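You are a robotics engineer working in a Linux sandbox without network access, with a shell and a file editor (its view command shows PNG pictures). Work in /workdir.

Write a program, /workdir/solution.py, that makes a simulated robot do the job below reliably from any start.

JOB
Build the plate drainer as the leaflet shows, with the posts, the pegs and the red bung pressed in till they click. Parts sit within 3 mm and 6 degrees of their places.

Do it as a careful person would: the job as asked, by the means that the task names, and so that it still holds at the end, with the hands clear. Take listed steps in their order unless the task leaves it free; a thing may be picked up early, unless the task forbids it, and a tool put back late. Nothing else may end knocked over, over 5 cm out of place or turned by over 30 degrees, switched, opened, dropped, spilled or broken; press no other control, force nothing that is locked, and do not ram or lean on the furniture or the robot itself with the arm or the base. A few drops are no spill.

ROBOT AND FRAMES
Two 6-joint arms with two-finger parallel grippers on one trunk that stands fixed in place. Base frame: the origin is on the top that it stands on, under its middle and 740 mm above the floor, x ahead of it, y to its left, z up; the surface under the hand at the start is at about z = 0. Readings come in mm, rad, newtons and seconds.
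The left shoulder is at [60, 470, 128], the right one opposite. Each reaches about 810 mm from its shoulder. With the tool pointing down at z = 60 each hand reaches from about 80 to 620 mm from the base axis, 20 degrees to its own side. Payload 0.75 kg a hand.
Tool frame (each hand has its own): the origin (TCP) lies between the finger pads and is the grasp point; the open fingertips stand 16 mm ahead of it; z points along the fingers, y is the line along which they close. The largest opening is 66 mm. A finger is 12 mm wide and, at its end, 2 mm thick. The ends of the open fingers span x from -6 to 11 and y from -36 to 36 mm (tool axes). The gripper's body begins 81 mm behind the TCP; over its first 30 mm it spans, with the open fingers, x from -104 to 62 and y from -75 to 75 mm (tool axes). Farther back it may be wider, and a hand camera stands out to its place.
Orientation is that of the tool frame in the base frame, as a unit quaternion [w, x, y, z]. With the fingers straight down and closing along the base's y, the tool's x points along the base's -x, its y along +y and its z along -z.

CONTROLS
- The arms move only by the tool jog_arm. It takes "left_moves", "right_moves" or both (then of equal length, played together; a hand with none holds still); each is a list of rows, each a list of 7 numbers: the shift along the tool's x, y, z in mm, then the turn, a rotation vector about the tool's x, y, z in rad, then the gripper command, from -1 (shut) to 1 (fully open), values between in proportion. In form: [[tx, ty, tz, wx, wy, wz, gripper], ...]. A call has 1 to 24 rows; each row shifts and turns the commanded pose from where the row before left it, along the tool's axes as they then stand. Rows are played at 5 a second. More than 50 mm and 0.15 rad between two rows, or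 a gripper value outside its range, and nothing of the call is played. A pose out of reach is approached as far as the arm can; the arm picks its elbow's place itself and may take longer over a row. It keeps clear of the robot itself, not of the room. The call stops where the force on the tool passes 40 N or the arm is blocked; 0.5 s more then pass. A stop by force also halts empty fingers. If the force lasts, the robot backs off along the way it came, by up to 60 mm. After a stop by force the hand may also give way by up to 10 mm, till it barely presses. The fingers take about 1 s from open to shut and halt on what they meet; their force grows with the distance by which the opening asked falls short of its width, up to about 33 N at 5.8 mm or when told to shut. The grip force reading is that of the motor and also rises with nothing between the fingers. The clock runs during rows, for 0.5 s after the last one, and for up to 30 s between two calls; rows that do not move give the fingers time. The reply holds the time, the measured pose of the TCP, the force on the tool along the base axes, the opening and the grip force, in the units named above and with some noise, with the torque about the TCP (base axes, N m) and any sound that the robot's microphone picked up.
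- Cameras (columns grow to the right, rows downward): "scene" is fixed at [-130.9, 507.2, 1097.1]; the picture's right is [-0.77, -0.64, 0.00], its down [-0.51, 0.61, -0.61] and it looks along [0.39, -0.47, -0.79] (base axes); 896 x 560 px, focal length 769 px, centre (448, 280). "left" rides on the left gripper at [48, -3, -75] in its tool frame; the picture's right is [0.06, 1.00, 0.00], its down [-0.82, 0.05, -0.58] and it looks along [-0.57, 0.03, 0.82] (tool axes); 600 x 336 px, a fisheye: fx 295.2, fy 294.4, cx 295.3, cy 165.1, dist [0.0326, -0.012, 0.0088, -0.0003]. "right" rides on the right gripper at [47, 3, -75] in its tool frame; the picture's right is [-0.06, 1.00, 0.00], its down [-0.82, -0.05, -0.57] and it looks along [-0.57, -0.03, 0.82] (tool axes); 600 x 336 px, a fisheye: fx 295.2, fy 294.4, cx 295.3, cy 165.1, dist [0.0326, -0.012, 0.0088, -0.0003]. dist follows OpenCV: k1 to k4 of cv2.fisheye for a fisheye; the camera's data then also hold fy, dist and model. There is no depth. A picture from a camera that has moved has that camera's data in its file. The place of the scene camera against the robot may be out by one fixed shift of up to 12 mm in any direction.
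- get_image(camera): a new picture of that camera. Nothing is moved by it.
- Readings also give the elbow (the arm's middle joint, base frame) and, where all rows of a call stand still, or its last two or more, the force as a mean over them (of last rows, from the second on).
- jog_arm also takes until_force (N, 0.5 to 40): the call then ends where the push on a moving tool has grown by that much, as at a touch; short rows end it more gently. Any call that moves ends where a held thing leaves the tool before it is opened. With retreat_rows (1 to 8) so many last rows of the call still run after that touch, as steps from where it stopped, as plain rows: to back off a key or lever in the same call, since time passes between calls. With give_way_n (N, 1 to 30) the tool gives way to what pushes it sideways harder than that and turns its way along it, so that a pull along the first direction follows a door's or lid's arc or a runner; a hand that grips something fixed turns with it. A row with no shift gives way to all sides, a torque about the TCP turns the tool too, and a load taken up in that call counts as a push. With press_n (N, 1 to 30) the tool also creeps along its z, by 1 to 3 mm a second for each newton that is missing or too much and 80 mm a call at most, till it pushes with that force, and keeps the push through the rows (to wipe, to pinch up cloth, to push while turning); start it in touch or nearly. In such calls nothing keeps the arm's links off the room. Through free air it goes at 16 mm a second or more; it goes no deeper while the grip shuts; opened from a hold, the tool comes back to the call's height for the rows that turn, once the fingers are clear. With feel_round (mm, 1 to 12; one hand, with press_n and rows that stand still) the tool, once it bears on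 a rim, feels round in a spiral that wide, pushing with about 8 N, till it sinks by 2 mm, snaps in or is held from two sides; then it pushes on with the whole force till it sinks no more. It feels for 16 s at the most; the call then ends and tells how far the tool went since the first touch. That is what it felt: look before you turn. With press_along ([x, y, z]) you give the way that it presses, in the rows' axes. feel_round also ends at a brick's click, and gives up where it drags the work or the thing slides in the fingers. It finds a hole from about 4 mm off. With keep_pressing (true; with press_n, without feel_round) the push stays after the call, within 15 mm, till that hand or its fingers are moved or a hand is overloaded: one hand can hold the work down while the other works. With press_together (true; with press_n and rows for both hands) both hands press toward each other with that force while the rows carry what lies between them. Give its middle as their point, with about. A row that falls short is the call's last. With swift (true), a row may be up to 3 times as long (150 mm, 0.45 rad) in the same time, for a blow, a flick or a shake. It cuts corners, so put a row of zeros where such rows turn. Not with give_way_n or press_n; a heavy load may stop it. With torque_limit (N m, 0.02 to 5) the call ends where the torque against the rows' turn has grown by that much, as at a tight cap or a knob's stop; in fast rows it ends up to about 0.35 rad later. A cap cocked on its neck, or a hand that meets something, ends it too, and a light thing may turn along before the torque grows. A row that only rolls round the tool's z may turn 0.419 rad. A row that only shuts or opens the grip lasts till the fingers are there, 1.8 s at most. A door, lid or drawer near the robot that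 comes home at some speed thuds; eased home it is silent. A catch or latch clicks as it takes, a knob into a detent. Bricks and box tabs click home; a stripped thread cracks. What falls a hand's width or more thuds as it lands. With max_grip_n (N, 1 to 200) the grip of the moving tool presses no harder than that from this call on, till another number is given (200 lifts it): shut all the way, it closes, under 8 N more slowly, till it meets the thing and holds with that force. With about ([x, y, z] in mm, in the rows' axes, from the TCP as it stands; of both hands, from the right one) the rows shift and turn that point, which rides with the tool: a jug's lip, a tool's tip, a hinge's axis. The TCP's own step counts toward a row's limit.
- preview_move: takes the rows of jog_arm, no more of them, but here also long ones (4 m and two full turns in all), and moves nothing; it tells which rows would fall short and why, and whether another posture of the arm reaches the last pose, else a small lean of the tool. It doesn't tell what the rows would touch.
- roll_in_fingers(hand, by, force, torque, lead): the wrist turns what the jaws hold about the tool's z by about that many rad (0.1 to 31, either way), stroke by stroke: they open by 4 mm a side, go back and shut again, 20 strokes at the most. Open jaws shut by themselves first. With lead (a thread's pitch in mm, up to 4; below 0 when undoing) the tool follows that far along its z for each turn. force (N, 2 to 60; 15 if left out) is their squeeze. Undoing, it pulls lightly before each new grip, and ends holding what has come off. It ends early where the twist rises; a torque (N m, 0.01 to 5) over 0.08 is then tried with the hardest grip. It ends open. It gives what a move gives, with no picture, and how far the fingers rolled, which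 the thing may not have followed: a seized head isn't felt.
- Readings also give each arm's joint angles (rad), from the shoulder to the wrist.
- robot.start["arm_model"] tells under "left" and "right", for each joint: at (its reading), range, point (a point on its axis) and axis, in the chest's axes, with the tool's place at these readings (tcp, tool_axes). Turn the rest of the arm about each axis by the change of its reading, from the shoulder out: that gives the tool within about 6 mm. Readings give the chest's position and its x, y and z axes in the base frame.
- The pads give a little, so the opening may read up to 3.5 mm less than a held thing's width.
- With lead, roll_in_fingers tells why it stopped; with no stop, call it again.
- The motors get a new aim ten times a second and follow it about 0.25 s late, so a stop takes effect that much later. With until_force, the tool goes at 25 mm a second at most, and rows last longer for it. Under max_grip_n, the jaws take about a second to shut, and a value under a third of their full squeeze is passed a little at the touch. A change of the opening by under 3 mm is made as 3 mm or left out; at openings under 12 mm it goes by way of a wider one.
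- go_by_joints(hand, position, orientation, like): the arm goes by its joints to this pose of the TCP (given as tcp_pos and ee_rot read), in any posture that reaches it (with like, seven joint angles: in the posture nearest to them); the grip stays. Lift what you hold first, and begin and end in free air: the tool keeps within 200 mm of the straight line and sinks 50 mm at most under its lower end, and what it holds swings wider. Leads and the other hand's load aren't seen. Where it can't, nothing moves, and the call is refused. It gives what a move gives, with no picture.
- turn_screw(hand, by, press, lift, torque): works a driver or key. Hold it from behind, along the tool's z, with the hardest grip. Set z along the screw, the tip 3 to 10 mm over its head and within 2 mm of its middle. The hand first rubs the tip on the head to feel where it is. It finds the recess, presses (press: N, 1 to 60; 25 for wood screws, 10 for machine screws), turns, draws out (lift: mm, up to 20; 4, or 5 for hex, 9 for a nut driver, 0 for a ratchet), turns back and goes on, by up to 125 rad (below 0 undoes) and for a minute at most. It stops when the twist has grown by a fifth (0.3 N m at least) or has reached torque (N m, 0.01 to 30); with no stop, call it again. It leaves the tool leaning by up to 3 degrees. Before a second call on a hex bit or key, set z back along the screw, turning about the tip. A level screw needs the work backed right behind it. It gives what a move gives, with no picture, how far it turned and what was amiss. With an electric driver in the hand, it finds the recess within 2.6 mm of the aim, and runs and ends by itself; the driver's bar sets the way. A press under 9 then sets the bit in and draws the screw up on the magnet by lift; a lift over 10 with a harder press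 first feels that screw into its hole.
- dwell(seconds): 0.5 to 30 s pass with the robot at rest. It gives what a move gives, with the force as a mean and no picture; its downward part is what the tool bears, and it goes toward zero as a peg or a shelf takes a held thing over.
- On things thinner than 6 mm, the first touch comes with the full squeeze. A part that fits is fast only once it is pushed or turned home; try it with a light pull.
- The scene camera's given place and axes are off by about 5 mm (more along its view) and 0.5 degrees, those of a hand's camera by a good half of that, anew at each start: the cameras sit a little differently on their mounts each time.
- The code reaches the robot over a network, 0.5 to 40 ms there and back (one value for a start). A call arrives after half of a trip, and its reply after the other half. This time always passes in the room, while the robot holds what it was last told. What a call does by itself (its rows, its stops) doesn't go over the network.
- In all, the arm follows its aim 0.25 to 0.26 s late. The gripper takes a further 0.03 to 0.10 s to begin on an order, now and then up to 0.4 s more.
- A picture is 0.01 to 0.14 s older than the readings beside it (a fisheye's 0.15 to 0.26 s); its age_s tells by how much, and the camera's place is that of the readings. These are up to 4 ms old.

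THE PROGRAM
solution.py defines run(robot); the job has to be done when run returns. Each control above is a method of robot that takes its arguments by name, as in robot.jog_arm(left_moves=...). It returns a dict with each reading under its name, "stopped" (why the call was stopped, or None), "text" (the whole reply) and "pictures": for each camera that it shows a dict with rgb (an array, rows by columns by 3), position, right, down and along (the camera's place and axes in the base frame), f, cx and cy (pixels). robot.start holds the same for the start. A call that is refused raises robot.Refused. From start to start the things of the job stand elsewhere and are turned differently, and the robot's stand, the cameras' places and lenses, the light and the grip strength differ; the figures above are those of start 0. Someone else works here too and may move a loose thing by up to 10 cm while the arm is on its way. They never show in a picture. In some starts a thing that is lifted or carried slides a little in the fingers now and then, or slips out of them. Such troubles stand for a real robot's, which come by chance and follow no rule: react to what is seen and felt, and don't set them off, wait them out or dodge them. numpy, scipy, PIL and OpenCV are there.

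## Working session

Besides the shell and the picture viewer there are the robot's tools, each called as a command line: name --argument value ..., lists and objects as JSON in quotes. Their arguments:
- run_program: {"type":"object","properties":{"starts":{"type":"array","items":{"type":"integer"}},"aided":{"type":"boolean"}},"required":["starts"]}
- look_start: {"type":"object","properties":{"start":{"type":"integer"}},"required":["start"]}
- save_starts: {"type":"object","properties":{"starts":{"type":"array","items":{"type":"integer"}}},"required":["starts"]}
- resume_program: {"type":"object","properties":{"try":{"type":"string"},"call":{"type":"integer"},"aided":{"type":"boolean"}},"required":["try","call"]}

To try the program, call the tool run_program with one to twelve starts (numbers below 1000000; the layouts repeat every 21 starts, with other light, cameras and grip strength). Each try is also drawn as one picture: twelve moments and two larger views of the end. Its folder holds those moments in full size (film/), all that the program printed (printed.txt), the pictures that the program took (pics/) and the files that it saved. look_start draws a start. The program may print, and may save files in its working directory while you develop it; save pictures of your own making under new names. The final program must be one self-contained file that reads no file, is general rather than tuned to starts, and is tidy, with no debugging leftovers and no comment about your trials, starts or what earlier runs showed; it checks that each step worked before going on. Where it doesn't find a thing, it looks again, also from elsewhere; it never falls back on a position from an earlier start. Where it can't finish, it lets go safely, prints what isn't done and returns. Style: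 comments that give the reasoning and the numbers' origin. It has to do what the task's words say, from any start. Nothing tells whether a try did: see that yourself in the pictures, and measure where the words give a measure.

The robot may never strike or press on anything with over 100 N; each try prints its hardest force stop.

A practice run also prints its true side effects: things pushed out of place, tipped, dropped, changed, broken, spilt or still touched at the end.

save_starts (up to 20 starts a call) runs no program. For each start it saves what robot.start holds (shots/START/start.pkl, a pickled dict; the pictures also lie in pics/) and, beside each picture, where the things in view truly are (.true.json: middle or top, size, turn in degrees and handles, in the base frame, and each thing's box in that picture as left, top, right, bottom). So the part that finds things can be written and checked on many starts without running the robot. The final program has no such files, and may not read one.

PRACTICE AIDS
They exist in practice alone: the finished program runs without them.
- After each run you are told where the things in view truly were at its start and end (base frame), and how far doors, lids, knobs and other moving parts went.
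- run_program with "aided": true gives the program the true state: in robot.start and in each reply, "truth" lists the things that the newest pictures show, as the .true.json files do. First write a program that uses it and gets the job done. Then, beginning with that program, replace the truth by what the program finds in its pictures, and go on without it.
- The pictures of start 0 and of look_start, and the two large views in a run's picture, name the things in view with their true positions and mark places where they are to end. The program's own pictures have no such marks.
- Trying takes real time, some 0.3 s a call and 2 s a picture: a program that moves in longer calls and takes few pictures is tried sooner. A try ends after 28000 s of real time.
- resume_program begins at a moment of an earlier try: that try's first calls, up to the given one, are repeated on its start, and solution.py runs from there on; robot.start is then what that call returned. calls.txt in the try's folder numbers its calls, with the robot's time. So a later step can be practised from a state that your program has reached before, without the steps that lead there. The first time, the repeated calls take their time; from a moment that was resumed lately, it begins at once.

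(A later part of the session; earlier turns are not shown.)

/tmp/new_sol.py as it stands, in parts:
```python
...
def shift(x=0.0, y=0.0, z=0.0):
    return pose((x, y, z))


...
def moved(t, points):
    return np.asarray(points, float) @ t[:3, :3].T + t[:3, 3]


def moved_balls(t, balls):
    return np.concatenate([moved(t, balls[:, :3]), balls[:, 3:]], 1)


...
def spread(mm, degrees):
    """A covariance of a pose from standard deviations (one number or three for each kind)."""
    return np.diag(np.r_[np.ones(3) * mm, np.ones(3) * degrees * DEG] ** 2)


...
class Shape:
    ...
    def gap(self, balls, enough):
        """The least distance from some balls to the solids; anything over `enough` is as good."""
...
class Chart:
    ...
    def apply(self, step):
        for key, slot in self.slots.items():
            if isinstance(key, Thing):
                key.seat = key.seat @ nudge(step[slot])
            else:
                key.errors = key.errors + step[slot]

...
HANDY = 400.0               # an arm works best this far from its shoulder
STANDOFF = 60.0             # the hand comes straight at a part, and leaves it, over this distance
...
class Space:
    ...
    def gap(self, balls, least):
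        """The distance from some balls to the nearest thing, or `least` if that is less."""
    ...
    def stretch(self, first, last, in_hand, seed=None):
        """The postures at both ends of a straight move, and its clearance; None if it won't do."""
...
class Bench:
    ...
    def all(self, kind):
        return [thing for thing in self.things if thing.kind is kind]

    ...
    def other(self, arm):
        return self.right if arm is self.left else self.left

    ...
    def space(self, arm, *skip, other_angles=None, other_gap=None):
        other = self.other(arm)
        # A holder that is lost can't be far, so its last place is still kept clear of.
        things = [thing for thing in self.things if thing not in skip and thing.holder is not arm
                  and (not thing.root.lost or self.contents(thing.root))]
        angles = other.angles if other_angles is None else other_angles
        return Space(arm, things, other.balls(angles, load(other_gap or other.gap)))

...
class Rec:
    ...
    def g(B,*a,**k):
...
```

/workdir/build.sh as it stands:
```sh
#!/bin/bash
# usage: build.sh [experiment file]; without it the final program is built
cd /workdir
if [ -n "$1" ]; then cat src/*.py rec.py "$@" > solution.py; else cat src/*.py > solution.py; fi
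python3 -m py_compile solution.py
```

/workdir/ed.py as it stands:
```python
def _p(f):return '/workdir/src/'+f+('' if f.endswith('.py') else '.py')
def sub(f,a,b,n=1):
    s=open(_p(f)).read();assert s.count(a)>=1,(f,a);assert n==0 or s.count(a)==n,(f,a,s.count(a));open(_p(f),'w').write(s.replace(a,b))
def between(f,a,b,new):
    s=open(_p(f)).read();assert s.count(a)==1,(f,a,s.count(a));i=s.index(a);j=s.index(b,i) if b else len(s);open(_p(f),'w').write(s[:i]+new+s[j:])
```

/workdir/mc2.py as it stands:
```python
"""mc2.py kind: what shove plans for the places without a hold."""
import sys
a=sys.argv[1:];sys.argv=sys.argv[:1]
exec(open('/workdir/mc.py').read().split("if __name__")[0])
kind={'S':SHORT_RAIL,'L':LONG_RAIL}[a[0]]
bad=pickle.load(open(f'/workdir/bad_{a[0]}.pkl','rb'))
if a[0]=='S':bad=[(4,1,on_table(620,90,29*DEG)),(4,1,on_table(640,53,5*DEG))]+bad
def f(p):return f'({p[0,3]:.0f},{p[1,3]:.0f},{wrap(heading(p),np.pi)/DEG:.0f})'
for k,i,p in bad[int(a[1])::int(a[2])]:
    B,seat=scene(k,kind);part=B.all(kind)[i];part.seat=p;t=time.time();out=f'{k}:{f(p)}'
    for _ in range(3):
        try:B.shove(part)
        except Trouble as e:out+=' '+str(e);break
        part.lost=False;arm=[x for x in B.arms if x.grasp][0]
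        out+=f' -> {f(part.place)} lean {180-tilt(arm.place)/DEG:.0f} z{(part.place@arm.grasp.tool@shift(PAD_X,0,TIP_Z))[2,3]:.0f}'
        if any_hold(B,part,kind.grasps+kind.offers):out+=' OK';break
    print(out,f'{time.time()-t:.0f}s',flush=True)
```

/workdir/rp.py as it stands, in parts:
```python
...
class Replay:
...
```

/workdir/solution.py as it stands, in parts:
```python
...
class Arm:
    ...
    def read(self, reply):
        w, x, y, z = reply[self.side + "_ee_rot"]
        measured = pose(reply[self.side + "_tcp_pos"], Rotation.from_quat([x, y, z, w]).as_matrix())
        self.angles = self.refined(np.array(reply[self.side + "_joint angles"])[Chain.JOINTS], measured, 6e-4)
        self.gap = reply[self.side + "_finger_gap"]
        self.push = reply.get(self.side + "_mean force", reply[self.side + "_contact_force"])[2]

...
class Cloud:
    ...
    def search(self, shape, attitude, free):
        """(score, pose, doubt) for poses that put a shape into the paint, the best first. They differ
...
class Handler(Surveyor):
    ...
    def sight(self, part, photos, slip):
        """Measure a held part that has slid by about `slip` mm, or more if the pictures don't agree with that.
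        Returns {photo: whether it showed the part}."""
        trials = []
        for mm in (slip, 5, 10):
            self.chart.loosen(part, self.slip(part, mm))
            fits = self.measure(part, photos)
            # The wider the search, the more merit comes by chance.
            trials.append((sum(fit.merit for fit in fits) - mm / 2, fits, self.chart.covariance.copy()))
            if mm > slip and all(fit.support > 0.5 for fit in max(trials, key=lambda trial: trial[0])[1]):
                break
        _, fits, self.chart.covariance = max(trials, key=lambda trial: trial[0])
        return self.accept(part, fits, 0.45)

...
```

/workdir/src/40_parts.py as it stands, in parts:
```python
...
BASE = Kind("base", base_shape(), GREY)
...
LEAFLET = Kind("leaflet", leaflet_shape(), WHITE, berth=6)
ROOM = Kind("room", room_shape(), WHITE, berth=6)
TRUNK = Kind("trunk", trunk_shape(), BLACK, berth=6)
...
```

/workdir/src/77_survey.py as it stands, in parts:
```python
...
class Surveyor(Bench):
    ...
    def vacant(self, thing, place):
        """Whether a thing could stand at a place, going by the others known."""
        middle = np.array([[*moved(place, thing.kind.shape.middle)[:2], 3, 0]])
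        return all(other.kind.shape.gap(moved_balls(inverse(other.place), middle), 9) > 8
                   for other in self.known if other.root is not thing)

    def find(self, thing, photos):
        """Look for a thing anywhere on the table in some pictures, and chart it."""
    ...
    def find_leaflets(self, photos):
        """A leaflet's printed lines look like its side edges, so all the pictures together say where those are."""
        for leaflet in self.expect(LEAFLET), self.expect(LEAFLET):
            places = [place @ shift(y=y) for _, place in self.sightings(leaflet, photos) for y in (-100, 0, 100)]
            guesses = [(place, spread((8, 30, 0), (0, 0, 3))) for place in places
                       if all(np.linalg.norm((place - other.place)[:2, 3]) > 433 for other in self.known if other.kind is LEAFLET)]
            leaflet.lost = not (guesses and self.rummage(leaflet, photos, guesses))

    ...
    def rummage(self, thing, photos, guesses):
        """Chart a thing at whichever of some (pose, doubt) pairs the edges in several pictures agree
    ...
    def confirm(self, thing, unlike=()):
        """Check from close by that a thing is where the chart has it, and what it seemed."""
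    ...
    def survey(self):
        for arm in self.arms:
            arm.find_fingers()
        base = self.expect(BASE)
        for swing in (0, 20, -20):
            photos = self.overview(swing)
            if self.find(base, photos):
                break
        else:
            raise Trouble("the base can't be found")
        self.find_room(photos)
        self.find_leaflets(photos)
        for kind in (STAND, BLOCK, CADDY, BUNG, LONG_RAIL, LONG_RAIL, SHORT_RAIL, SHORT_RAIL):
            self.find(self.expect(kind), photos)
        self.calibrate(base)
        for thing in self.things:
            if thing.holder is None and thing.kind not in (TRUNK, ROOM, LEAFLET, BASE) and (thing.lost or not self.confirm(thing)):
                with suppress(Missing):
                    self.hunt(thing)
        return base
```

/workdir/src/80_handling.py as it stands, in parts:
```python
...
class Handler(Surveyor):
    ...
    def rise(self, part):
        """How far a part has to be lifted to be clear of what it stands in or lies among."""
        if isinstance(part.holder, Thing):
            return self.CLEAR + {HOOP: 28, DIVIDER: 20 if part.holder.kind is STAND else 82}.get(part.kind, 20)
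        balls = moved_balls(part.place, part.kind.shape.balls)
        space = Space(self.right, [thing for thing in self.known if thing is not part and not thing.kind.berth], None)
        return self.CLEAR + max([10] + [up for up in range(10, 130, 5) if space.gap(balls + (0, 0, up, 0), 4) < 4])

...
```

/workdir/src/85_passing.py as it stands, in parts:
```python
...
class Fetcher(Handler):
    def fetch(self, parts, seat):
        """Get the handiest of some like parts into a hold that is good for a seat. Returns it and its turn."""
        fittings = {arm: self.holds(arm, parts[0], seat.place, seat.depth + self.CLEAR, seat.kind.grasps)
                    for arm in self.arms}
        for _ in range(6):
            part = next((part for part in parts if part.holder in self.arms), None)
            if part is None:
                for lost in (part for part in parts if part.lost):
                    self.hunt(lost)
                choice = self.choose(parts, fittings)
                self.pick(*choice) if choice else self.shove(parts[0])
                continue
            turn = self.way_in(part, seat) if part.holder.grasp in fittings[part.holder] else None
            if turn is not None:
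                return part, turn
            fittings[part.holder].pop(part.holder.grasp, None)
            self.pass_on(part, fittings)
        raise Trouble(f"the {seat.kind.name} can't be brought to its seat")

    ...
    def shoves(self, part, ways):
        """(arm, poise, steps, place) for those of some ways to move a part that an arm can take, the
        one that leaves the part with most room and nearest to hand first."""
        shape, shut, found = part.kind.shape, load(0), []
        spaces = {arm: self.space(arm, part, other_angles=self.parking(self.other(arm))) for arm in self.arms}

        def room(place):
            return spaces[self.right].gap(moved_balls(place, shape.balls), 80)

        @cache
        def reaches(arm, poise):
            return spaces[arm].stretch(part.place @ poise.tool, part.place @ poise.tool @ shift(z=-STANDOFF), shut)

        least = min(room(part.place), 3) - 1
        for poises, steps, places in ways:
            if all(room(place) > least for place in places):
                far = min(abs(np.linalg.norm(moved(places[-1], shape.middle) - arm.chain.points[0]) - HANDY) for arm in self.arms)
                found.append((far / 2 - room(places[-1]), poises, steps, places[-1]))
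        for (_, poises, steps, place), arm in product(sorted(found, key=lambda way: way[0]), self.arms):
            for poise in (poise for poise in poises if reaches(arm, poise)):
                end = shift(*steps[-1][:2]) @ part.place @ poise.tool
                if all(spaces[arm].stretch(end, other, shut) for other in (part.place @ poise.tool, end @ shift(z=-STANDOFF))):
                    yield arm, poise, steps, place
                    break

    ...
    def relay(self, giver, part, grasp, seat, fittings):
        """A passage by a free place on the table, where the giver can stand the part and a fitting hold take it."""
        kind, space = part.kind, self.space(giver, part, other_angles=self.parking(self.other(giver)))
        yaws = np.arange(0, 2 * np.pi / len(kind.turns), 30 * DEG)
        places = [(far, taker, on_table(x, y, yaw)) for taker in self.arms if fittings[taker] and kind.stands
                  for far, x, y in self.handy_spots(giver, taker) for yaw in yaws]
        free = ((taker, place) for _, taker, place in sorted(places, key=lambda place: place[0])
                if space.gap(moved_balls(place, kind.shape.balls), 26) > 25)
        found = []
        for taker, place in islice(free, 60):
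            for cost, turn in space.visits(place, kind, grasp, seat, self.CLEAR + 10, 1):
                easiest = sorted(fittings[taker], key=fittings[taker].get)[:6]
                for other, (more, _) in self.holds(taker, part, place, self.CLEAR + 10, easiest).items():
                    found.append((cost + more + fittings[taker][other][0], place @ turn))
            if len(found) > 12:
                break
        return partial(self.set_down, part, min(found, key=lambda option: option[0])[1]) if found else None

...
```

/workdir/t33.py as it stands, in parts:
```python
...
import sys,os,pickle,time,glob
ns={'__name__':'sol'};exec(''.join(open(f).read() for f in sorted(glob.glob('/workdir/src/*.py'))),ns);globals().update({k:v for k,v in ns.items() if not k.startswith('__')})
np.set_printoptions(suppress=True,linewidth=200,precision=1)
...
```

```bash
cd /workdir && cp solution.py old/before_tidy.py && python3 - <<'EOF'
import glob,re
fs=sorted(glob.glob('/workdir/src/*.py'))
for f in fs:
    s=open(f).read().strip('\n')
    if 'handling' in f:
        s=s.replace('trials','searches').replace('lambda trial: trial[0]','lambda search: search[0]')
    open(f,'w').write(s+('\n' if f==fs[-1] else '\n\n\n'))
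EOF
./build.sh && awk 'length>125 {print FILENAME":"NR": "$0}' solution.py
```

```text
solution.py:955:                [(z * Z, Y, 50.6) for z in (15, 48)] + [((0, y, z), X, 3.8) for y, z in ((0, 8), (18, 15), (18, 65), (0, 90))],
solution.py:1459:     return balls if part is None else np.vstack([balls, moved_balls(part.seat if seat is None else seat, part.kind.shape.balls)])
solution.py:1717:         shifts = random.choice(self.cells, len(turns), p=weights / weights.sum()) - turns.apply(random.choice(points, len(turns)))
solution.py:1771:         halo = np.vstack([Shape.between(a, b, sum(high[:2] - low[:2]) / 14)[0] for a, b in zip(corners, np.roll(corners, 1, 0))])
solution.py:1778:             if score > 0.1 and self.vacant(thing, place) and sum(np.linalg.norm((place - p)[:2, 3]) < 30 for _, p in kept) < 5:
solution.py:1842:                        if all(np.linalg.norm((place - other.place)[:2, 3]) > 433 for other in self.known if other.kind is LEAFLET)]
solution.py:1912:         return ((near and self.rummage(holder, photos, guesses)) or self.find(holder, photos)) and self.confirm(holder, photos)
solution.py:1974:             if thing.holder is None and thing.kind not in (TRUNK, ROOM, LEAFLET, BASE) and (thing.lost or not self.confirm(thing)):
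solution.py:2379:             found = [(cost + fittings[arm].get(grasp, (0,))[0], arm, part, grasp, turn) for arm in self.arms for part in parts
solution.py:2380:                      for grasp, (cost, turn) in self.holds(arm, part, part.place, self.rise(part), grasps_of(arm, part)).items()]
solution.py:2465:                 far = min(abs(np.linalg.norm(moved(places[-1], shape.middle) - arm.chain.points[0]) - HANDY) for arm in self.arms)
solution.py:2470:                 if all(spaces[arm].stretch(end, other, shut) for other in (part.place @ poise.tool, end @ shift(z=-STANDOFF))):
solution.py:2522:         spots = sorted(self.handy_spots(arm)[:150], key=lambda spot: -space.gap(np.array([[*spot[1:], 20, 0]]), shape.radius + 40))
```

```bash
cd /workdir && cat > e.py <<'EOF'
from ed import *
sub('40_parts','''for z in (15, 48)] + [((0, y, z), X, 3.8)''','''for z in (15, 48)]
               + [((0, y, z), X, 3.8)''')
sub('70_space','''    return balls if part is None else np.vstack([balls, moved_balls(part.seat if seat is None else seat, part.kind.shape.balls)])
''','''    if part is None:
        return balls
    return np.vstack([balls, moved_balls(part.seat if seat is None else seat, part.kind.shape.balls)])
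''')
sub('77_survey','''p=weights / weights.sum()) - turns.apply(random.choice(points, len(turns)))
''','''p=weights / weights.sum())
        shifts -= turns.apply(random.choice(points, len(turns)))
''')
sub('77_survey','''/ 14)[0] for a, b in zip(corners, np.roll(corners, 1, 0))])''','''/ 14)[0]
                          for a, b in zip(corners, np.roll(corners, 1, 0))])''')
sub('77_survey','''            if score > 0.1 and self.vacant(thing, place) and sum(np.linalg.norm((place - p)[:2, 3]) < 30 for _, p in kept) < 5:
''','''            repeats = sum(np.linalg.norm((place - other)[:2, 3]) < 30 for _, other in kept)
            if score > 0.1 and repeats < 5 and self.vacant(thing, place):
''')
sub('77_survey','''            guesses = [(place, spread((8, 30, 0), (0, 0, 3))) for place in places
                       if all(np.linalg.norm((place - other.place)[:2, 3]) > 433 for other in self.known if other.kind is LEAFLET)]
''','''            others = [other.place for other in self.known if other.kind is LEAFLET]
            guesses = [(place, spread((8, 30, 0), (0, 0, 3))) for place in places
                       if all(np.linalg.norm((place - other)[:2, 3]) > 433 for other in others)]
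''')
sub('77_survey','''        return ((near and self.rummage(holder, photos, guesses)) or self.find(holder, photos)) and self.confirm(holder, photos)
''','''        found = (near and self.rummage(holder, photos, guesses)) or self.find(holder, photos)
        return found and self.confirm(holder, photos)
''')
sub('77_survey','''        for thing in self.things:
            if thing.holder is None and thing.kind not in (TRUNK, ROOM, LEAFLET, BASE) and (thing.lost or not self.confirm(thing)):
''','''        for thing in self.things:
            loose = thing.holder is None and thing.kind not in (TRUNK, ROOM, LEAFLET, BASE)
            if loose and (thing.lost or not self.confirm(thing)):
''')
sub('85_passing','''            found = [(cost + fittings[arm].get(grasp, (0,))[0], arm, part, grasp, turn) for arm in self.arms for part in parts
                     for grasp, (cost, turn) in self.holds(arm, part, part.place, self.rise(part), grasps_of(arm, part)).items()]
''','''            found = []
            for arm, part in product(self.arms, parts):
                holds = self.holds(arm, part, part.place, self.rise(part), grasps_of(arm, part))
                found += [(cost + fittings[arm].get(grasp, (0,))[0], arm, part, grasp, turn)
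                          for grasp, (cost, turn) in holds.items()]
''')
sub('85_passing','''                far = min(abs(np.linalg.norm(moved(places[-1], shape.middle) - arm.chain.points[0]) - HANDY) for arm in self.arms)
''','''                middle = moved(places[-1], shape.middle)
                far = min(abs(np.linalg.norm(middle - arm.chain.points[0]) - HANDY) for arm in self.arms)
''')
sub('85_passing','''                end = shift(*steps[-1][:2]) @ part.place @ poise.tool
                if all(spaces[arm].stretch(end, other, shut) for other in (part.place @ poise.tool, end @ shift(z=-STANDOFF))):
''','''                start = part.place @ poise.tool
                end = shift(*steps[-1][:2]) @ start
                if spaces[arm].stretch(end, start, shut) and spaces[arm].stretch(end, end @ shift(z=-STANDOFF), shut):
''')
sub('85_passing','''[:150], key=lambda spot: -space.gap(''','''[:150],
                       key=lambda spot: -space.gap(''')
EOF
python3 e.py && ./build.sh none.py && (timeout 400 python3 fake.py quick 4 15 2>&1 | tail -4 & timeout 300 python3 mc2.py S 0 8; wait); sed -n 1,25p t33.py
```

```text
4:(620,90,29) -> (602,158,29) lean 47 z10 OK 2s
9:(626,151,57) -> (525,124,57) lean 35 z9 OK 3s
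14:(632,159,63) -> (531,186,63) lean 35 z9 OK 3s
17:(645,225,-38) -> (540,225,-38) lean 35 z9 OK 3s
== 4
real 37 rss 110 cpu 37
== 15
real 31 rss 121 cpu 67
"""t33.py RUN.. : the survey's finds on recorded overviews"""
import sys,os,pickle,time,glob
ns={'__name__':'sol'};exec(''.join(open(f).read() for f in sorted(glob.glob('/workdir/src/*.py'))),ns);globals().update({k:v for k,v in ns.items() if not k.startswith('__')})
np.set_printoptions(suppress=True,linewidth=200,precision=1)
class Stub:
    def __init__(s,run):
        s.run=run;s.log=pickle.load(open(run+'/log.pkl','rb'));s.start=dict(s.log[0][2]);s.start['pictures']={c:dict(p,rgb=cv2.imread(f'{run}/pics/000_{c}.png')[...,::-1]) for c,p in s.start['pictures'].items()}
    def get_image(s,camera):
        o=dict(s.log[s.i][2]);o['pictures']={c:dict(p,rgb=cv2.imread(f'{s.run}/im/{s.i:04d}_{c}.png')[...,::-1]) for c,p in o['pictures'].items()};return o
def load_run(run):
    R=Stub(run);B=Builder(R);photos=[]
    for a in B.arms:a.find_fingers()
    for i,(n,k,o) in enumerate(R.log):
        if n=='jog_arm':
            for a in B.arms:a.read(o)
        if n=='get_image':
            R.i=i;photos.append(getattr(B,k['camera']).photograph());photos[-1].n=i
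            if len(photos)==10:break
    return B,photos
def final(run):
    g=dict(ns);exec(open('/workdir/xt.py').read(),g);N={'spoon caddy':'caddy','drain bung':'bung','drainer base':'base'}
    f=sorted(glob.glob(run+'/ov/*.pkl'))
    return [t for t in pickle.load(open(f[min(len(f)-1,38)],'rb'))['things'] if t[0] in('stand','block')]+[(N.get(k,k),on_table(x,y,0),0) for k,x,y,_ in g['TRUE'][int(run.split('start')[1])%21]]
if __name__=='__main__':
  V='-v' in sys.argv
```

```bash
cd /workdir && cat > t45.py <<'EOF'
import sys,os,numpy as np,rp
run=os.path.abspath(sys.argv[1]);ns={'__name__':'sol'};exec(open('/workdir/solution.py').read(),ns)
R=rp.Replay(run);worst=[0];g=rp.Replay.__getattr__
def ga(s,name):
    f=g(s,name)
    def h(**k):
        o=f(**k);kk=s.rec[s.i][1]
        for key in k:
            if key.endswith('moves'):
                d=np.abs(np.array(k[key])-np.array(kk[key])).max() if len(k[key])==len(kk[key]) else 99
                if d>1e-3:print('differs at',s.i,d);raise rp.Done
        if s.i>=int(sys.argv[2]):print('same up to',s.i);raise rp.Done
        return o
    return h
rp.Replay.__getattr__=ga
try:ns['run'](R);print('same to the end',R.i)
except rp.Done:pass
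EOF
./build.sh && (timeout 550 python3 t45.py runs/030_start145 2000 & timeout 550 python3 t45.py runs/030_start138 2000; wait); cp -r src/. old/src_final/; cp solution.py old/solution_final.py; md5sum solution.py
```

```text
differs at 29 0.0021787989572032984
differs at 25 0.0012124494162009114
99c7ba875f4051fc6056d3730baf52b4  solution.py
```

```bash
cd /workdir && sed -i 's/if d>1e-3/if d>0.5/' t45.py && (timeout 550 python3 t45.py runs/030_start145 2000 & timeout 550 python3 t45.py runs/030_start138 2000; wait); grep -n "^> hunt\|^> pick.*bung\|^> pick.*caddy" runs/030_start145/trace.txt runs/030_start138/trace.txt | cut -c1-110
```

```text
differs at 76 1.2642513013281587
Fitting a bung: the bung is not where it was seen.
differs at 96 99
runs/030_start145/trace.txt:125:> pick left bung grasp[1]  #61 t=111.6 cpu=61
runs/030_start145/trace.txt:136:> hunt bung #80 t=135.4 cpu=63
runs/030_start145/trace.txt:149:> pick left bung grasp[1]  #96 t=186.3 cpu=134
runs/030_start145/trace.txt:155:> pick left bung grasp[2]  #118 t=247.3 cpu=137
runs/030_start145/trace.txt:510:> pick right caddy grasp[0]  #428 t=642.8 cpu=172
runs/030_start138/trace.txt:119:> pick left bung grasp[1]  #62 t=113.1 cpu=58
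runs/030_start138/trace.txt:473:> pick right caddy grasp[0]  #368 t=493.4 cpu=95
runs/030_start138/trace.txt:485:> hunt caddy #378 t=511.7 cpu=97
runs/030_start138/trace.txt:498:> pick right caddy grasp[17]  #394 t=561.1 cpu=183
```

```bash
cd /workdir && sed "s#open('/workdir/solution.py').read()#open(run+'/solution.py').read().split('class Rec:')[0]#" t45.py > t46.py && (timeout 550 python3 t46.py runs/030_start145 2000 & timeout 550 python3 t46.py runs/030_start138 2000; wait)
```

```text
differs at 76 1.2642513013281587
Fitting a bung: the bung is not where it was seen.
differs at 96 99
```

```bash
cd /workdir && md5sum solution.py && tail -12 solution.py
```

```text
99c7ba875f4051fc6056d3730baf52b4  solution.py
    def left_over(self):
        counts = {kind.name: count - sum(part.kind is kind for part in self.fitted) for kind, count in KIT.items()}
        return ", ".join(f"{name} ({count})" for name, count in counts.items() if count)


def run(robot):
    builder = Builder(robot)
    try:
        builder.build()
    except Trouble as trouble:
        print(f"Not done, since {trouble}. Still to be fitted: {builder.left_over()}.")
    builder.finish()
```

run_program --starts '[146,147,148,149,150,151,152,153,154,155,156,157]'

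```text
start 146: the program ran to its end; ended at 1160 s after 891 calls; force stops 0; side effects: none; picture: runs/032_start146/film.png
truly, at the start (base frame, mm): drainer base middle [395.0, -194.0, 16.0], turned -89.0 degrees; plate hoop middle [352.0, 174.0, 52.0], turned -93.0 degrees; plate hoop middle [350.0, 144.0, 52.0], turned -93.0 degrees; plate hoop middle [349.0, 114.0, 52.0], turned -93.0 degrees; plate hoop middle [348.0, 84.0, 52.0], turned -93.0 degrees; plate hoop middle [346.0, 54.0, 52.0], turned -93.0 degrees; plate hoop middle [345.0, 24.0, 52.0], turned -93.0 degrees; spoon caddy middle [542.0, -516.0, 43.0], turned -4.0 degrees; caddy divider middle [353.0, 204.0, 81.0], turned -3.0 degrees; long rail middle [239.0, -109.0, 5.0], turned -96.0 degrees; short rail middle [454.0, 152.0, 5.0], turned -89.0 degrees; long rail middle [128.0, -127.0, 5.0], turned -109.0 degrees; short rail middle [622.0, 151.0, 5.0], turned 140.0 degrees; drain bung middle [148.0, 240.0, 13.0], turned -26.0 degrees; corner post middle [239.0, -400.0, 60.0], turned -87.0 degrees; corner post middle [242.0, -445.0, 60.0], turned -87.0 degrees
truly, at the end (base frame, mm): drainer base middle [396.0, -192.0, 16.0], turned -89.0 degrees; plate hoop middle [397.0, -226.0, 56.0], turned -89.0 degrees; plate hoop middle [397.0, -200.0, 56.0], turned -89.0 degrees; plate hoop middle [396.0, -174.0, 56.0], turned -89.0 degrees; plate hoop middle [396.0, -148.0, 56.0], turned -89.0 degrees; plate hoop middle [396.0, -122.0, 56.0], turned -89.0 degrees; plate hoop middle [395.0, -96.0, 56.0], turned 91.0 degrees; spoon caddy middle [366.0, -283.0, 51.0], turned -90.0 degrees; caddy divider middle [365.0, -283.0, 61.0], turned 91.0 degrees; long rail middle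 [480.0, -191.0, 103.0], turned -89.0 degrees; short rail middle [395.0, -58.0, 113.0], turned 0.0 degrees; long rail middle [313.0, -193.0, 103.0], turned -89.0 degrees; short rail middle [397.0, -326.0, 113.0], turned -179.0 degrees; drain bung middle [395.0, -64.0, 22.0], turned -26.0 degrees; corner post middle [314.0, -327.0, 66.0], turned -31.0 degrees; corner post middle [482.0, -325.0, 66.0], turned 165.0 degrees
Fitting a long rail: the long rail is not where it was seen.

start 147: the program ran to its end; ended at 978 s after 751 calls; force stops 0; side effects: none; picture: runs/032_start147/film.png
truly, at the start (base frame, mm): drainer base middle [411.0, -190.0, 16.0], turned -86.0 degrees; plate hoop middle [358.0, 160.0, 52.0], turned -92.0 degrees; plate hoop middle [357.0, 130.0, 52.0], turned -92.0 degrees; plate hoop middle [356.0, 100.0, 52.0], turned -92.0 degrees; plate hoop middle [355.0, 70.0, 52.0], turned -92.0 degrees; plate hoop middle [354.0, 40.0, 52.0], turned -92.0 degrees; plate hoop middle [353.0, 10.0, 52.0], turned -92.0 degrees; spoon caddy middle [456.0, -456.0, 43.0], turned -56.0 degrees; caddy divider middle [359.0, 190.0, 81.0], turned -2.0 degrees; long rail middle [153.0, -71.0, 5.0], turned 76.0 degrees; short rail middle [383.0, 251.0, 5.0], turned -6.0 degrees; long rail middle [226.0, -340.0, 5.0], turned -90.0 degrees; short rail middle [476.0, 90.0, 5.0], turned -91.0 degrees; drain bung middle [625.0, 110.0, 13.0], turned -159.0 degrees; corner post middle [279.0, -411.0, 60.0], turned -65.0 degrees; corner post middle [298.0, -452.0, 60.0], turned -65.0 degrees
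truly, at the end (base frame, mm): drainer base middle [410.0, -191.0, 16.0], turned -86.0 degrees; plate hoop middle [413.0, -225.0, 56.0], turned -86.0 degrees; plate hoop middle [411.0, -199.0, 56.0], turned -86.0 degrees; plate hoop middle [409.0, -173.0, 56.0], turned -86.0 degrees; plate hoop middle [408.0, -147.0, 56.0], turned -86.0 degrees; plate hoop middle [405.0, -121.0, 56.0], turned -86.0 degrees; plate hoop middle [403.0, -95.0, 56.0], turned -86.0 degrees; spoon caddy middle [385.0, -284.0, 51.0], turned -86.0 degrees; caddy divider middle [385.0, -284.0, 61.0], turned 94.0 degrees; long rail middle [494.0, -185.0, 103.0], turned 94.0 degrees; short rail middle [420.0, -324.0, 113.0], turned -176.0 degrees; long rail middle [327.0, -197.0, 103.0], turned -86.0 degrees; short rail middle [400.0, -57.0, 113.0], turned 4.0 degrees; drain bung middle [401.0, -63.0, 22.0], turned -156.0 degrees; corner post middle [504.0, -318.0, 66.0], turned -116.0 degrees; corner post middle [485.0, -51.0, 66.0], turned -146.0 degrees

start 148: the program ran to its end; ended at 1081 s after 816 calls; force stops 0; side effects: none; picture: runs/032_start148/film.png
truly, at the start (base frame, mm): drainer base middle [404.0, -223.0, 16.0], turned -90.0 degrees; plate hoop middle [401.0, 131.0, 52.0], turned -110.0 degrees; plate hoop middle [391.0, 103.0, 52.0], turned -110.0 degrees; plate hoop middle [381.0, 75.0, 52.0], turned -110.0 degrees; plate hoop middle [370.0, 47.0, 52.0], turned -110.0 degrees; plate hoop middle [360.0, 19.0, 52.0], turned -110.0 degrees; plate hoop middle [350.0, -10.0, 52.0], turned -110.0 degrees; spoon caddy middle [451.0, -516.0, 43.0], turned -106.0 degrees; caddy divider middle [411.0, 160.0, 81.0], turned -20.0 degrees;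 long rail middle [135.0, -191.0, 5.0], turned 56.0 degrees; short rail middle [248.0, 49.0, 5.0], turned -95.0 degrees; long rail middle [317.0, -603.0, 5.0], turned -9.0 degrees; short rail middle [500.0, 77.0, 5.0], turned -87.0 degrees; drain bung middle [575.0, 170.0, 13.0], turned -70.0 degrees; corner post middle [206.0, -451.0, 60.0], turned -57.0 degrees; corner post middle [230.0, -489.0, 60.0], turned -57.0 degrees
truly, at the end (base frame, mm): drainer base middle [404.0, -223.0, 16.0], turned -90.0 degrees; plate hoop middle [404.0, -257.0, 56.0], turned -90.0 degrees; plate hoop middle [404.0, -231.0, 56.0], turned -90.0 degrees; plate hoop middle [404.0, -205.0, 56.0], turned -90.0 degrees; plate hoop middle [404.0, -177.0, 56.0], turned -90.0 degrees; plate hoop middle [404.0, -151.0, 56.0], turned -90.0 degrees; plate hoop middle [403.0, -126.0, 56.0], turned 90.0 degrees; spoon caddy middle [373.0, -312.0, 51.0], turned -90.0 degrees; caddy divider middle [373.0, -311.0, 61.0], turned -91.0 degrees; long rail middle [488.0, -222.0, 103.0], turned -90.0 degrees; short rail middle [403.0, -88.0, 113.0], turned -180.0 degrees; long rail middle [319.0, -223.0, 103.0], turned -90.0 degrees; short rail middle [404.0, -357.0, 113.0], turned -180.0 degrees; drain bung middle [403.0, -94.0, 22.0], turned -107.0 degrees; corner post middle [321.0, -357.0, 66.0], turned -15.0 degrees; corner post middle [489.0, -356.0, 66.0], turned -58.0 degrees

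start 149: the program ran to its end; ended at 1024 s after 756 calls; force stops 0; side effects: none; picture: runs/032_start149/film.png
truly, at the start (base frame, mm): drainer base middle [410.0, -184.0, 16.0], turned -90.0 degrees; plate hoop middle [342.0, 186.0, 52.0], turned -84.0 degrees; plate hoop middle [345.0, 156.0, 52.0], turned -84.0 degrees; plate hoop middle [348.0, 126.0, 52.0], turned -84.0 degrees; plate hoop middle [351.0, 96.0, 52.0], turned -84.0 degrees; plate hoop middle [354.0, 66.0, 52.0], turned -84.0 degrees; plate hoop middle [357.0, 36.0, 52.0], turned -84.0 degrees; spoon caddy middle [458.0, -514.0, 43.0], turned 180.0 degrees; caddy divider middle [339.0, 216.0, 81.0], turned 6.0 degrees; long rail middle [228.0, 126.0, 5.0], turned 98.0 degrees; short rail middle [440.0, 156.0, 5.0], turned -89.0 degrees; long rail middle [208.0, -228.0, 5.0], turned 79.0 degrees; short rail middle [495.0, 173.0, 5.0], turned -85.0 degrees; drain bung middle [117.0, -61.0, 13.0], turned -78.0 degrees; corner post middle [260.0, -424.0, 60.0], turned -95.0 degrees; corner post middle [257.0, -469.0, 60.0], turned -95.0 degrees
truly, at the end (base frame, mm): drainer base middle [410.0, -184.0, 16.0], turned -90.0 degrees; plate hoop middle [410.0, -218.0, 56.0], turned -89.0 degrees; plate hoop middle [410.0, -193.0, 56.0], turned -90.0 degrees; plate hoop middle [410.0, -167.0, 56.0], turned -90.0 degrees; plate hoop middle [410.0, -140.0, 56.0], turned -90.0 degrees; plate hoop middle [410.0, -113.0, 56.0], turned -90.0 degrees; plate hoop middle [409.0, -89.0, 56.0], turned -90.0 degrees; spoon caddy middle [378.0, -274.0, 51.0], turned 90.0 degrees; caddy divider middle [378.0, -274.0, 61.0], turned 90.0 degrees; long rail middle [327.0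, -184.0, 103.0], turned 90.0 degrees; short rail middle [410.0, -318.0, 113.0], turned 0.0 degrees; long rail middle [494.0, -183.0, 103.0], turned -90.0 degrees; short rail middle [409.0, -50.0, 113.0], turned 0.0 degrees; drain bung middle [409.0, -56.0, 22.0], turned -50.0 degrees; corner post middle [325.0, -51.0, 66.0], turned -135.0 degrees; corner post middle [327.0, -319.0, 66.0], turned -56.0 degrees

start 150: the program ran to its end; ended at 1092 s after 789 calls; force stops 0; side effects: none; picture: runs/032_start150/film.png
truly, at the start (base frame, mm): drainer base middle [397.0, -180.0, 16.0], turned -81.0 degrees; plate hoop middle [344.0, 192.0, 52.0], turned -97.0 degrees; plate hoop middle [340.0, 162.0, 52.0], turned -97.0 degrees; plate hoop middle [337.0, 133.0, 52.0], turned -97.0 degrees; plate hoop middle [333.0, 103.0, 52.0], turned -97.0 degrees; plate hoop middle [329.0, 73.0, 52.0], turned -97.0 degrees; plate hoop middle [326.0, 43.0, 52.0], turned -97.0 degrees; spoon caddy middle [468.0, -448.0, 43.0], turned -99.0 degrees; caddy divider middle [347.0, 222.0, 81.0], turned -7.0 degrees; long rail middle [230.0, -6.0, 5.0], turned -95.0 degrees; short rail middle [127.0, 226.0, 5.0], turned -143.0 degrees; long rail middle [107.0, -179.0, 5.0], turned 73.0 degrees; short rail middle [588.0, 134.0, 5.0], turned -175.0 degrees; drain bung middle [166.0, 5.0, 13.0], turned -39.0 degrees; corner post middle [334.0, -396.0, 60.0], turned -110.0 degrees; corner post middle [319.0, -439.0, 60.0], turned -110.0 degrees
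truly, at the end (base frame, mm): drainer base middle [397.0, -181.0, 16.0], turned -81.0 degrees; plate hoop middle [402.0, -214.0, 56.0], turned -81.0 degrees; plate hoop middle [398.0, -189.0, 56.0], turned -81.0 degrees; plate hoop middle [394.0, -163.0, 56.0], turned -81.0 degrees; plate hoop middle [390.0, -137.0, 56.0], turned -81.0 degrees; plate hoop middle [386.0, -111.0, 56.0], turned -81.0 degrees; plate hoop middle [382.0, -86.0, 56.0], turned -81.0 degrees; spoon caddy middle [379.0, -274.0, 51.0], turned -81.0 degrees; caddy divider middle [379.0, -273.0, 61.0], turned -81.0 degrees; long rail middle [479.0, -167.0, 103.0], turned 99.0 degrees; short rail middle [375.0, -49.0, 113.0], turned 9.0 degrees; long rail middle [313.0, -194.0, 103.0], turned -81.0 degrees; short rail middle [417.0, -313.0, 113.0], turned -171.0 degrees; drain bung middle [377.0, -54.0, 22.0], turned -22.0 degrees; corner post middle [335.0, -326.0, 66.0], turned -37.0 degrees; corner post middle [501.0, -300.0, 66.0], turned -33.0 degrees
Fitting a long rail: the long rail is not where it was seen.

start 151: the program ran to its end; ended at 1134 s after 873 calls; force stops 1, the hardest at 40 N; side effects: none; picture: runs/032_start151/film.png
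truly, at the start (base frame, mm): drainer base middle [409.0, -158.0, 16.0], turned -93.0 degrees; plate hoop middle [289.0, 186.0, 52.0], turned -82.0 degrees; plate hoop middle [293.0, 156.0, 52.0], turned -82.0 degrees; plate hoop middle [297.0, 126.0, 52.0], turned -82.0 degrees; plate hoop middle [301.0, 96.0, 52.0], turned -82.0 degrees; plate hoop middle [305.0, 67.0, 52.0], turned -82.0 degrees; plate hoop middle [309.0, 37.0, 52.0], turned -82.0 degrees; spoon caddy middle [429.0, -413.0, 43.0], turned -14.0 degrees; caddy divider middle [285.0, 215.0, 81.0], turned 8.0 degrees; long rail middle [161.0, -245.0, 5.0], turned -103.0 degrees; short rail middle [446.0, 134.0, 5.0], turned -91.0 degrees; long rail middle [366.0, -535.0, 5.0], turned -2.0 degrees; short rail middle [631.0, 122.0, 5.0], turned 28.0 degrees; drain bung middle [162.0, 39.0, 13.0], turned 54.0 degrees; corner post middle [281.0, -358.0, 60.0], turned -91.0 degrees; corner post middle [280.0, -403.0, 60.0], turned -91.0 degrees
truly, at the end (base frame, mm): drainer base middle [409.0, -157.0, 16.0], turned -94.0 degrees; plate hoop middle [407.0, -191.0, 56.0], turned -94.0 degrees; plate hoop middle [408.0, -166.0, 56.0], turned -93.0 degrees; plate hoop middle [410.0, -140.0, 56.0], turned -94.0 degrees; plate hoop middle [412.0, -113.0, 56.0], turned -94.0 degrees; plate hoop middle [413.0, -87.0, 56.0], turned -94.0 degrees; plate hoop middle [415.0, -63.0, 56.0], turned -94.0 degrees; spoon caddy middle [371.0, -246.0, 51.0], turned -94.0 degrees; caddy divider middle [370.0, -245.0, 61.0], turned 86.0 degrees; long rail middle [493.0, -163.0, 103.0], turned 86.0 degrees; short rail middle [418.0, -23.0, 113.0], turned -4.0 degrees; long rail middle [325.0, -152.0, 103.0], turned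 -94.0 degrees; short rail middle [400.0, -291.0, 113.0], turned 176.0 degrees; drain bung middle [417.0, -30.0, 22.0], turned -143.0 degrees; corner post middle [485.0, -297.0, 66.0], turned 89.0 degrees; corner post middle [334.0, -18.0, 66.0], turned -154.0 degrees
Fitting a bung: the bung does not sit right.

start 152: the program ran to its end; ended at 1061 s after 807 calls; force stops 0; side effects: none; picture: runs/032_start152/film.png
truly, at the start (base frame, mm): drainer base middle [372.0, -153.0, 16.0], turned -94.0 degrees; plate hoop middle [331.0, 218.0, 52.0], turned -93.0 degrees; plate hoop middle [330.0, 188.0, 52.0], turned -93.0 degrees; plate hoop middle [329.0, 158.0, 52.0], turned -93.0 degrees; plate hoop middle [327.0, 128.0, 52.0], turned -93.0 degrees; plate hoop middle [326.0, 98.0, 52.0], turned -93.0 degrees; plate hoop middle [324.0, 68.0, 52.0], turned -93.0 degrees; spoon caddy middle [424.0, -416.0, 43.0], turned -160.0 degrees; caddy divider middle [333.0, 248.0, 81.0], turned -3.0 degrees; long rail middle [226.0, -10.0, 5.0], turned -90.0 degrees; short rail middle [441.0, 225.0, 5.0], turned 86.0 degrees; long rail middle [72.0, -224.0, 5.0], turned -143.0 degrees; short rail middle [525.0, 147.0, 5.0], turned -83.0 degrees; drain bung middle [103.0, -38.0, 13.0], turned -173.0 degrees; corner post middle [264.0, -413.0, 60.0], turned -118.0 degrees; corner post middle [243.0, -453.0, 60.0], turned -118.0 degrees
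truly, at the end (base frame, mm): drainer base middle [372.0, -153.0, 16.0], turned -94.0 degrees; plate hoop middle [370.0, -187.0, 56.0], turned -94.0 degrees; plate hoop middle [371.0, -161.0, 56.0], turned -94.0 degrees; plate hoop middle [373.0, -136.0, 56.0], turned -94.0 degrees; plate hoop middle [375.0, -109.0, 56.0], turned -94.0 degrees; plate hoop middle [376.0, -83.0, 56.0], turned -94.0 degrees; plate hoop middle [378.0, -57.0, 56.0], turned -94.0 degrees; spoon caddy middle [335.0, -240.0, 51.0], turned -94.0 degrees; caddy divider middle [336.0, -239.0, 61.0], turned -94.0 degrees; long rail middle [289.0, -147.0, 103.0], turned -94.0 degrees; short rail middle [381.0, -19.0, 113.0], turned -4.0 degrees; long rail middle [457.0, -158.0, 103.0], turned 86.0 degrees; short rail middle [363.0, -286.0, 113.0], turned -3.0 degrees; drain bung middle [380.0, -25.0, 22.0], turned -97.0 degrees; corner post middle [297.0, -14.0, 66.0], turned -141.0 degrees; corner post middle [447.0, -292.0, 66.0], turned 143.0 degrees

start 153: the program ran to its end; ended at 1216 s after 908 calls; force stops 0; side effects: none; picture: runs/032_start153/film.png
truly, at the start (base frame, mm): drainer base middle [399.0, -177.0, 16.0], turned -88.0 degrees; plate hoop middle [344.0, 173.0, 52.0], turned -66.0 degrees; plate hoop middle [356.0, 146.0, 52.0], turned -66.0 degrees; plate hoop middle [368.0, 119.0, 52.0], turned -66.0 degrees; plate hoop middle [380.0, 91.0, 52.0], turned -66.0 degrees; plate hoop middle [392.0, 64.0, 52.0], turned -66.0 degrees; plate hoop middle [405.0, 36.0, 52.0], turned -66.0 degrees; spoon caddy middle [566.0, -482.0, 43.0], turned 74.0 degrees; caddy divider middle [332.0, 201.0, 81.0], turned 24.0 degrees; long rail middle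 [233.0, -36.0, 5.0], turned -87.0 degrees; short rail middle [98.0, 221.0, 5.0], turned -19.0 degrees; long rail middle [130.0, -222.0, 5.0], turned 103.0 degrees; short rail middle [608.0, 153.0, 5.0], turned 118.0 degrees; drain bung middle [156.0, 37.0, 13.0], turned 52.0 degrees; corner post middle [213.0, -304.0, 60.0], turned -91.0 degrees; corner post middle [212.0, -349.0, 60.0], turned -91.0 degrees
truly, at the end (base frame, mm): drainer base middle [400.0, -178.0, 16.0], turned -88.0 degrees; plate hoop middle [400.0, -212.0, 56.0], turned -88.0 degrees; plate hoop middle [400.0, -186.0, 56.0], turned -88.0 degrees; plate hoop middle [399.0, -158.0, 56.0], turned -88.0 degrees; plate hoop middle [399.0, -134.0, 56.0], turned -88.0 degrees; plate hoop middle [398.0, -110.0, 56.0], turned -88.0 degrees; plate hoop middle [397.0, -84.0, 56.0], turned -88.0 degrees; spoon caddy middle [371.0, -268.0, 51.0], turned 92.0 degrees; caddy divider middle [371.0, -267.0, 61.0], turned 92.0 degrees; long rail middle [315.0, -180.0, 103.0], turned -88.0 degrees; short rail middle [396.0, -44.0, 113.0], turned -178.0 degrees; long rail middle [484.0, -175.0, 103.0], turned -88.0 degrees; short rail middle [404.0, -312.0, 113.0], turned -178.0 degrees; drain bung middle [396.0, -50.0, 22.0], turned 52.0 degrees; corner post middle [320.0, -314.0, 66.0], turned 150.0 degrees; corner post middle [488.0, -309.0, 66.0], turned -88.0 degrees
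Fitting a hoop: a way is out of the right arm's reach.

start 154: the program ran to its end; ended at 1019 s after 796 calls; force stops 0; side effects: none; picture: runs/032_start154/film.png
truly, at the start (base frame, mm): drainer base middle [410.0, -187.0, 16.0], turned -87.0 degrees; plate hoop middle [321.0, 191.0, 52.0], turned -93.0 degrees; plate hoop middle [320.0, 161.0, 52.0], turned -93.0 degrees; plate hoop middle [318.0, 131.0, 52.0], turned -93.0 degrees; plate hoop middle [316.0, 101.0, 52.0], turned -93.0 degrees; plate hoop middle [315.0, 71.0, 52.0], turned -93.0 degrees; plate hoop middle [313.0, 41.0, 52.0], turned -93.0 degrees; spoon caddy middle [500.0, -505.0, 43.0], turned -174.0 degrees; caddy divider middle [323.0, 220.0, 81.0], turned -3.0 degrees; long rail middle [160.0, 106.0, 5.0], turned 88.0 degrees; short rail middle [425.0, 143.0, 5.0], turned 86.0 degrees; long rail middle [120.0, -232.0, 5.0], turned 89.0 degrees; short rail middle [501.0, 153.0, 5.0], turned -74.0 degrees; drain bung middle [235.0, -39.0, 13.0], turned 2.0 degrees; corner post middle [343.0, -414.0, 60.0], turned -93.0 degrees; corner post middle [341.0, -459.0, 60.0], turned -93.0 degrees
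truly, at the end (base frame, mm): drainer base middle [410.0, -187.0, 16.0], turned -87.0 degrees; plate hoop middle [412.0, -221.0, 56.0], turned -87.0 degrees; plate hoop middle [410.0, -195.0, 56.0], turned -87.0 degrees; plate hoop middle [409.0, -169.0, 56.0], turned -87.0 degrees; plate hoop middle [407.0, -143.0, 56.0], turned -87.0 degrees; plate hoop middle [406.0, -117.0, 56.0], turned -87.0 degrees; plate hoop middle [404.0, -91.0, 56.0], turned -86.0 degrees; spoon caddy middle [384.0, -277.0, 51.0], turned 93.0 degrees; caddy divider middle [385.0, -277.0, 61.0], turned -87.0 degrees; long rail middle [494.0, -181.0, 103.0], turned 93.0 degrees; short rail middle [402.0, -52.0, 113.0], turned 3.0 degrees; long rail middle [326.0, -191.0, 103.0], turned -87.0 degrees; short rail middle [418.0, -321.0, 113.0], turned -177.0 degrees; drain bung middle [402.0, -59.0, 22.0], turned 30.0 degrees; corner post middle [502.0, -316.0, 66.0], turned -102.0 degrees; corner post middle [486.0, -48.0, 66.0], turned -145.0 degrees

start 155: the program ran to its end; ended at 1053 s after 777 calls; force stops 0; side effects: none; picture: runs/032_start155/film.png
truly, at the start (base frame, mm): drainer base middle [385.0, -185.0, 16.0], turned -83.0 degrees; plate hoop middle [326.0, 167.0, 52.0], turned -90.0 degrees; plate hoop middle [326.0, 137.0, 52.0], turned -90.0 degrees; plate hoop middle [326.0, 107.0, 52.0], turned -90.0 degrees; plate hoop middle [326.0, 77.0, 52.0], turned -90.0 degrees; plate hoop middle [327.0, 47.0, 52.0], turned -90.0 degrees; plate hoop middle [327.0, 17.0, 52.0], turned -90.0 degrees; spoon caddy middle [511.0, -493.0, 43.0], turned -101.0 degrees; caddy divider middle [326.0, 197.0, 81.0], turned 0.0 degrees; long rail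 middle [155.0, 148.0, 5.0], turned 79.0 degrees; short rail middle [482.0, 164.0, 5.0], turned -116.0 degrees; long rail middle [106.0, -190.0, 5.0], turned 118.0 degrees; short rail middle [610.0, 167.0, 5.0], turned 106.0 degrees; drain bung middle [252.0, 269.0, 13.0], turned 165.0 degrees; corner post middle [196.0, -381.0, 60.0], turned -91.0 degrees; corner post middle [195.0, -426.0, 60.0], turned -91.0 degrees
truly, at the end (base frame, mm): drainer base middle [384.0, -185.0, 16.0], turned -83.0 degrees; plate hoop middle [388.0, -219.0, 56.0], turned -84.0 degrees; plate hoop middle [385.0, -193.0, 56.0], turned -83.0 degrees; plate hoop middle [382.0, -165.0, 56.0], turned -83.0 degrees; plate hoop middle [379.0, -141.0, 56.0], turned -83.0 degrees; plate hoop middle [376.0, -114.0, 56.0], turned -83.0 degrees; plate hoop middle [373.0, -89.0, 56.0], turned 97.0 degrees; spoon caddy middle [363.0, -279.0, 51.0], turned -83.0 degrees; caddy divider middle [364.0, -279.0, 61.0], turned 97.0 degrees; long rail middle [301.0, -194.0, 103.0], turned 96.0 degrees; short rail middle [368.0, -51.0, 113.0], turned 7.0 degrees; long rail middle [467.0, -175.0, 103.0], turned 97.0 degrees; short rail middle [399.0, -317.0, 113.0], turned -174.0 degrees; drain bung middle [369.0, -57.0, 22.0], turned -110.0 degrees; corner post middle [316.0, -327.0, 66.0], turned 158.0 degrees; corner post middle [483.0, -308.0, 66.0], turned 172.0 degrees

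start 156: the program ran to its end; ended at 990 s after 751 calls; force stops 0; side effects: none; picture: runs/032_start156/film.png
truly, at the start (base frame, mm): drainer base middle [399.0, -172.0, 16.0], turned -97.0 degrees; plate hoop middle [324.0, 186.0, 52.0], turned -106.0 degrees; plate hoop middle [315.0, 158.0, 52.0], turned -106.0 degrees; plate hoop middle [307.0, 129.0, 52.0], turned -106.0 degrees; plate hoop middle [298.0, 100.0, 52.0], turned -106.0 degrees; plate hoop middle [290.0, 71.0, 52.0], turned -106.0 degrees; plate hoop middle [282.0, 42.0, 52.0], turned -106.0 degrees; spoon caddy middle [550.0, -492.0, 43.0], turned 77.0 degrees; caddy divider middle [332.0, 215.0, 81.0], turned -16.0 degrees; long rail middle [146.0, -11.0, 5.0], turned -81.0 degrees; short rail middle [427.0, 168.0, 5.0], turned -95.0 degrees; long rail middle [229.0, -230.0, 5.0], turned -90.0 degrees; short rail middle [600.0, 150.0, 5.0], turned 68.0 degrees; drain bung middle [235.0, 333.0, 13.0], turned -41.0 degrees; corner post middle [291.0, -433.0, 60.0], turned -82.0 degrees; corner post middle [297.0, -477.0, 60.0], turned -82.0 degrees
truly, at the end (base frame, mm): drainer base middle [398.0, -172.0, 16.0], turned -97.0 degrees; plate hoop middle [394.0, -206.0, 56.0], turned -98.0 degrees; plate hoop middle [397.0, -180.0, 56.0], turned -97.0 degrees; plate hoop middle [401.0, -154.0, 56.0], turned -97.0 degrees; plate hoop middle [404.0, -128.0, 56.0], turned -97.0 degrees; plate hoop middle [407.0, -103.0, 56.0], turned -97.0 degrees; plate hoop middle [411.0, -77.0, 56.0], turned -98.0 degrees; spoon caddy middle [356.0, -256.0, 51.0], turned 83.0 degrees; caddy divider middle [357.0, -256.0, 61.0], turned -98.0 degrees; long rail middle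 [481.0, -183.0, 103.0], turned 83.0 degrees; short rail middle [416.0, -39.0, 113.0], turned 173.0 degrees; long rail middle [316.0, -160.0, 103.0], turned -97.0 degrees; short rail middle [381.0, -304.0, 113.0], turned 172.0 degrees; drain bung middle [415.0, -45.0, 22.0], turned -173.0 degrees; corner post middle [333.0, -28.0, 66.0], turned -146.0 degrees; corner post middle [464.0, -316.0, 66.0], turned 142.0 degrees

start 157: the program ran to its end; ended at 1084 s after 833 calls; force stops 0; side effects: none; picture: runs/032_start157/film.png
truly, at the start (base frame, mm): drainer base middle [378.0, -186.0, 16.0], turned -92.0 degrees; plate hoop middle [284.0, 157.0, 52.0], turned -89.0 degrees; plate hoop middle [285.0, 127.0, 52.0], turned -89.0 degrees; plate hoop middle [285.0, 97.0, 52.0], turned -89.0 degrees; plate hoop middle [286.0, 67.0, 52.0], turned -89.0 degrees; plate hoop middle [286.0, 37.0, 52.0], turned -89.0 degrees; plate hoop middle [286.0, 7.0, 52.0], turned -89.0 degrees; spoon caddy middle [505.0, -480.0, 43.0], turned -145.0 degrees; caddy divider middle [284.0, 187.0, 81.0], turned 1.0 degrees; long rail middle [99.0, 36.0, 5.0], turned -82.0 degrees; short rail middle [556.0, 183.0, 5.0], turned -174.0 degrees; long rail middle [122.0, -261.0, 5.0], turned -39.0 degrees; short rail middle [514.0, -82.0, 5.0], turned 91.0 degrees; drain bung middle [573.0, 237.0, 13.0], turned 173.0 degrees; corner post middle [328.0, -385.0, 60.0], turned -93.0 degrees; corner post middle [325.0, -430.0, 60.0], turned -93.0 degrees
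truly, at the end (base frame, mm): drainer base middle [378.0, -186.0, 16.0], turned -92.0 degrees; plate hoop middle [377.0, -220.0, 56.0], turned -92.0 degrees; plate hoop middle [377.0, -194.0, 56.0], turned -92.0 degrees; plate hoop middle [379.0, -166.0, 56.0], turned -92.0 degrees; plate hoop middle [380.0, -141.0, 56.0], turned -92.0 degrees; plate hoop middle [380.0, -117.0, 56.0], turned -92.0 degrees; plate hoop middle [381.0, -88.0, 56.0], turned -92.0 degrees; spoon caddy middle [344.0, -274.0, 51.0], turned 88.0 degrees; caddy divider middle [344.0, -273.0, 61.0], turned -92.0 degrees; long rail middle [295.0, -183.0, 103.0], turned -92.0 degrees; short rail middle [382.0, -51.0, 113.0], turned 178.0 degrees; long rail middle [463.0, -188.0, 103.0], turned -92.0 degrees; short rail middle [373.0, -319.0, 113.0], turned -2.0 degrees; drain bung middle [382.0, -57.0, 22.0], turned 107.0 degrees; corner post middle [458.0, -322.0, 66.0], turned -136.0 degrees; corner post middle [298.0, -49.0, 66.0], turned 73.0 degrees
```

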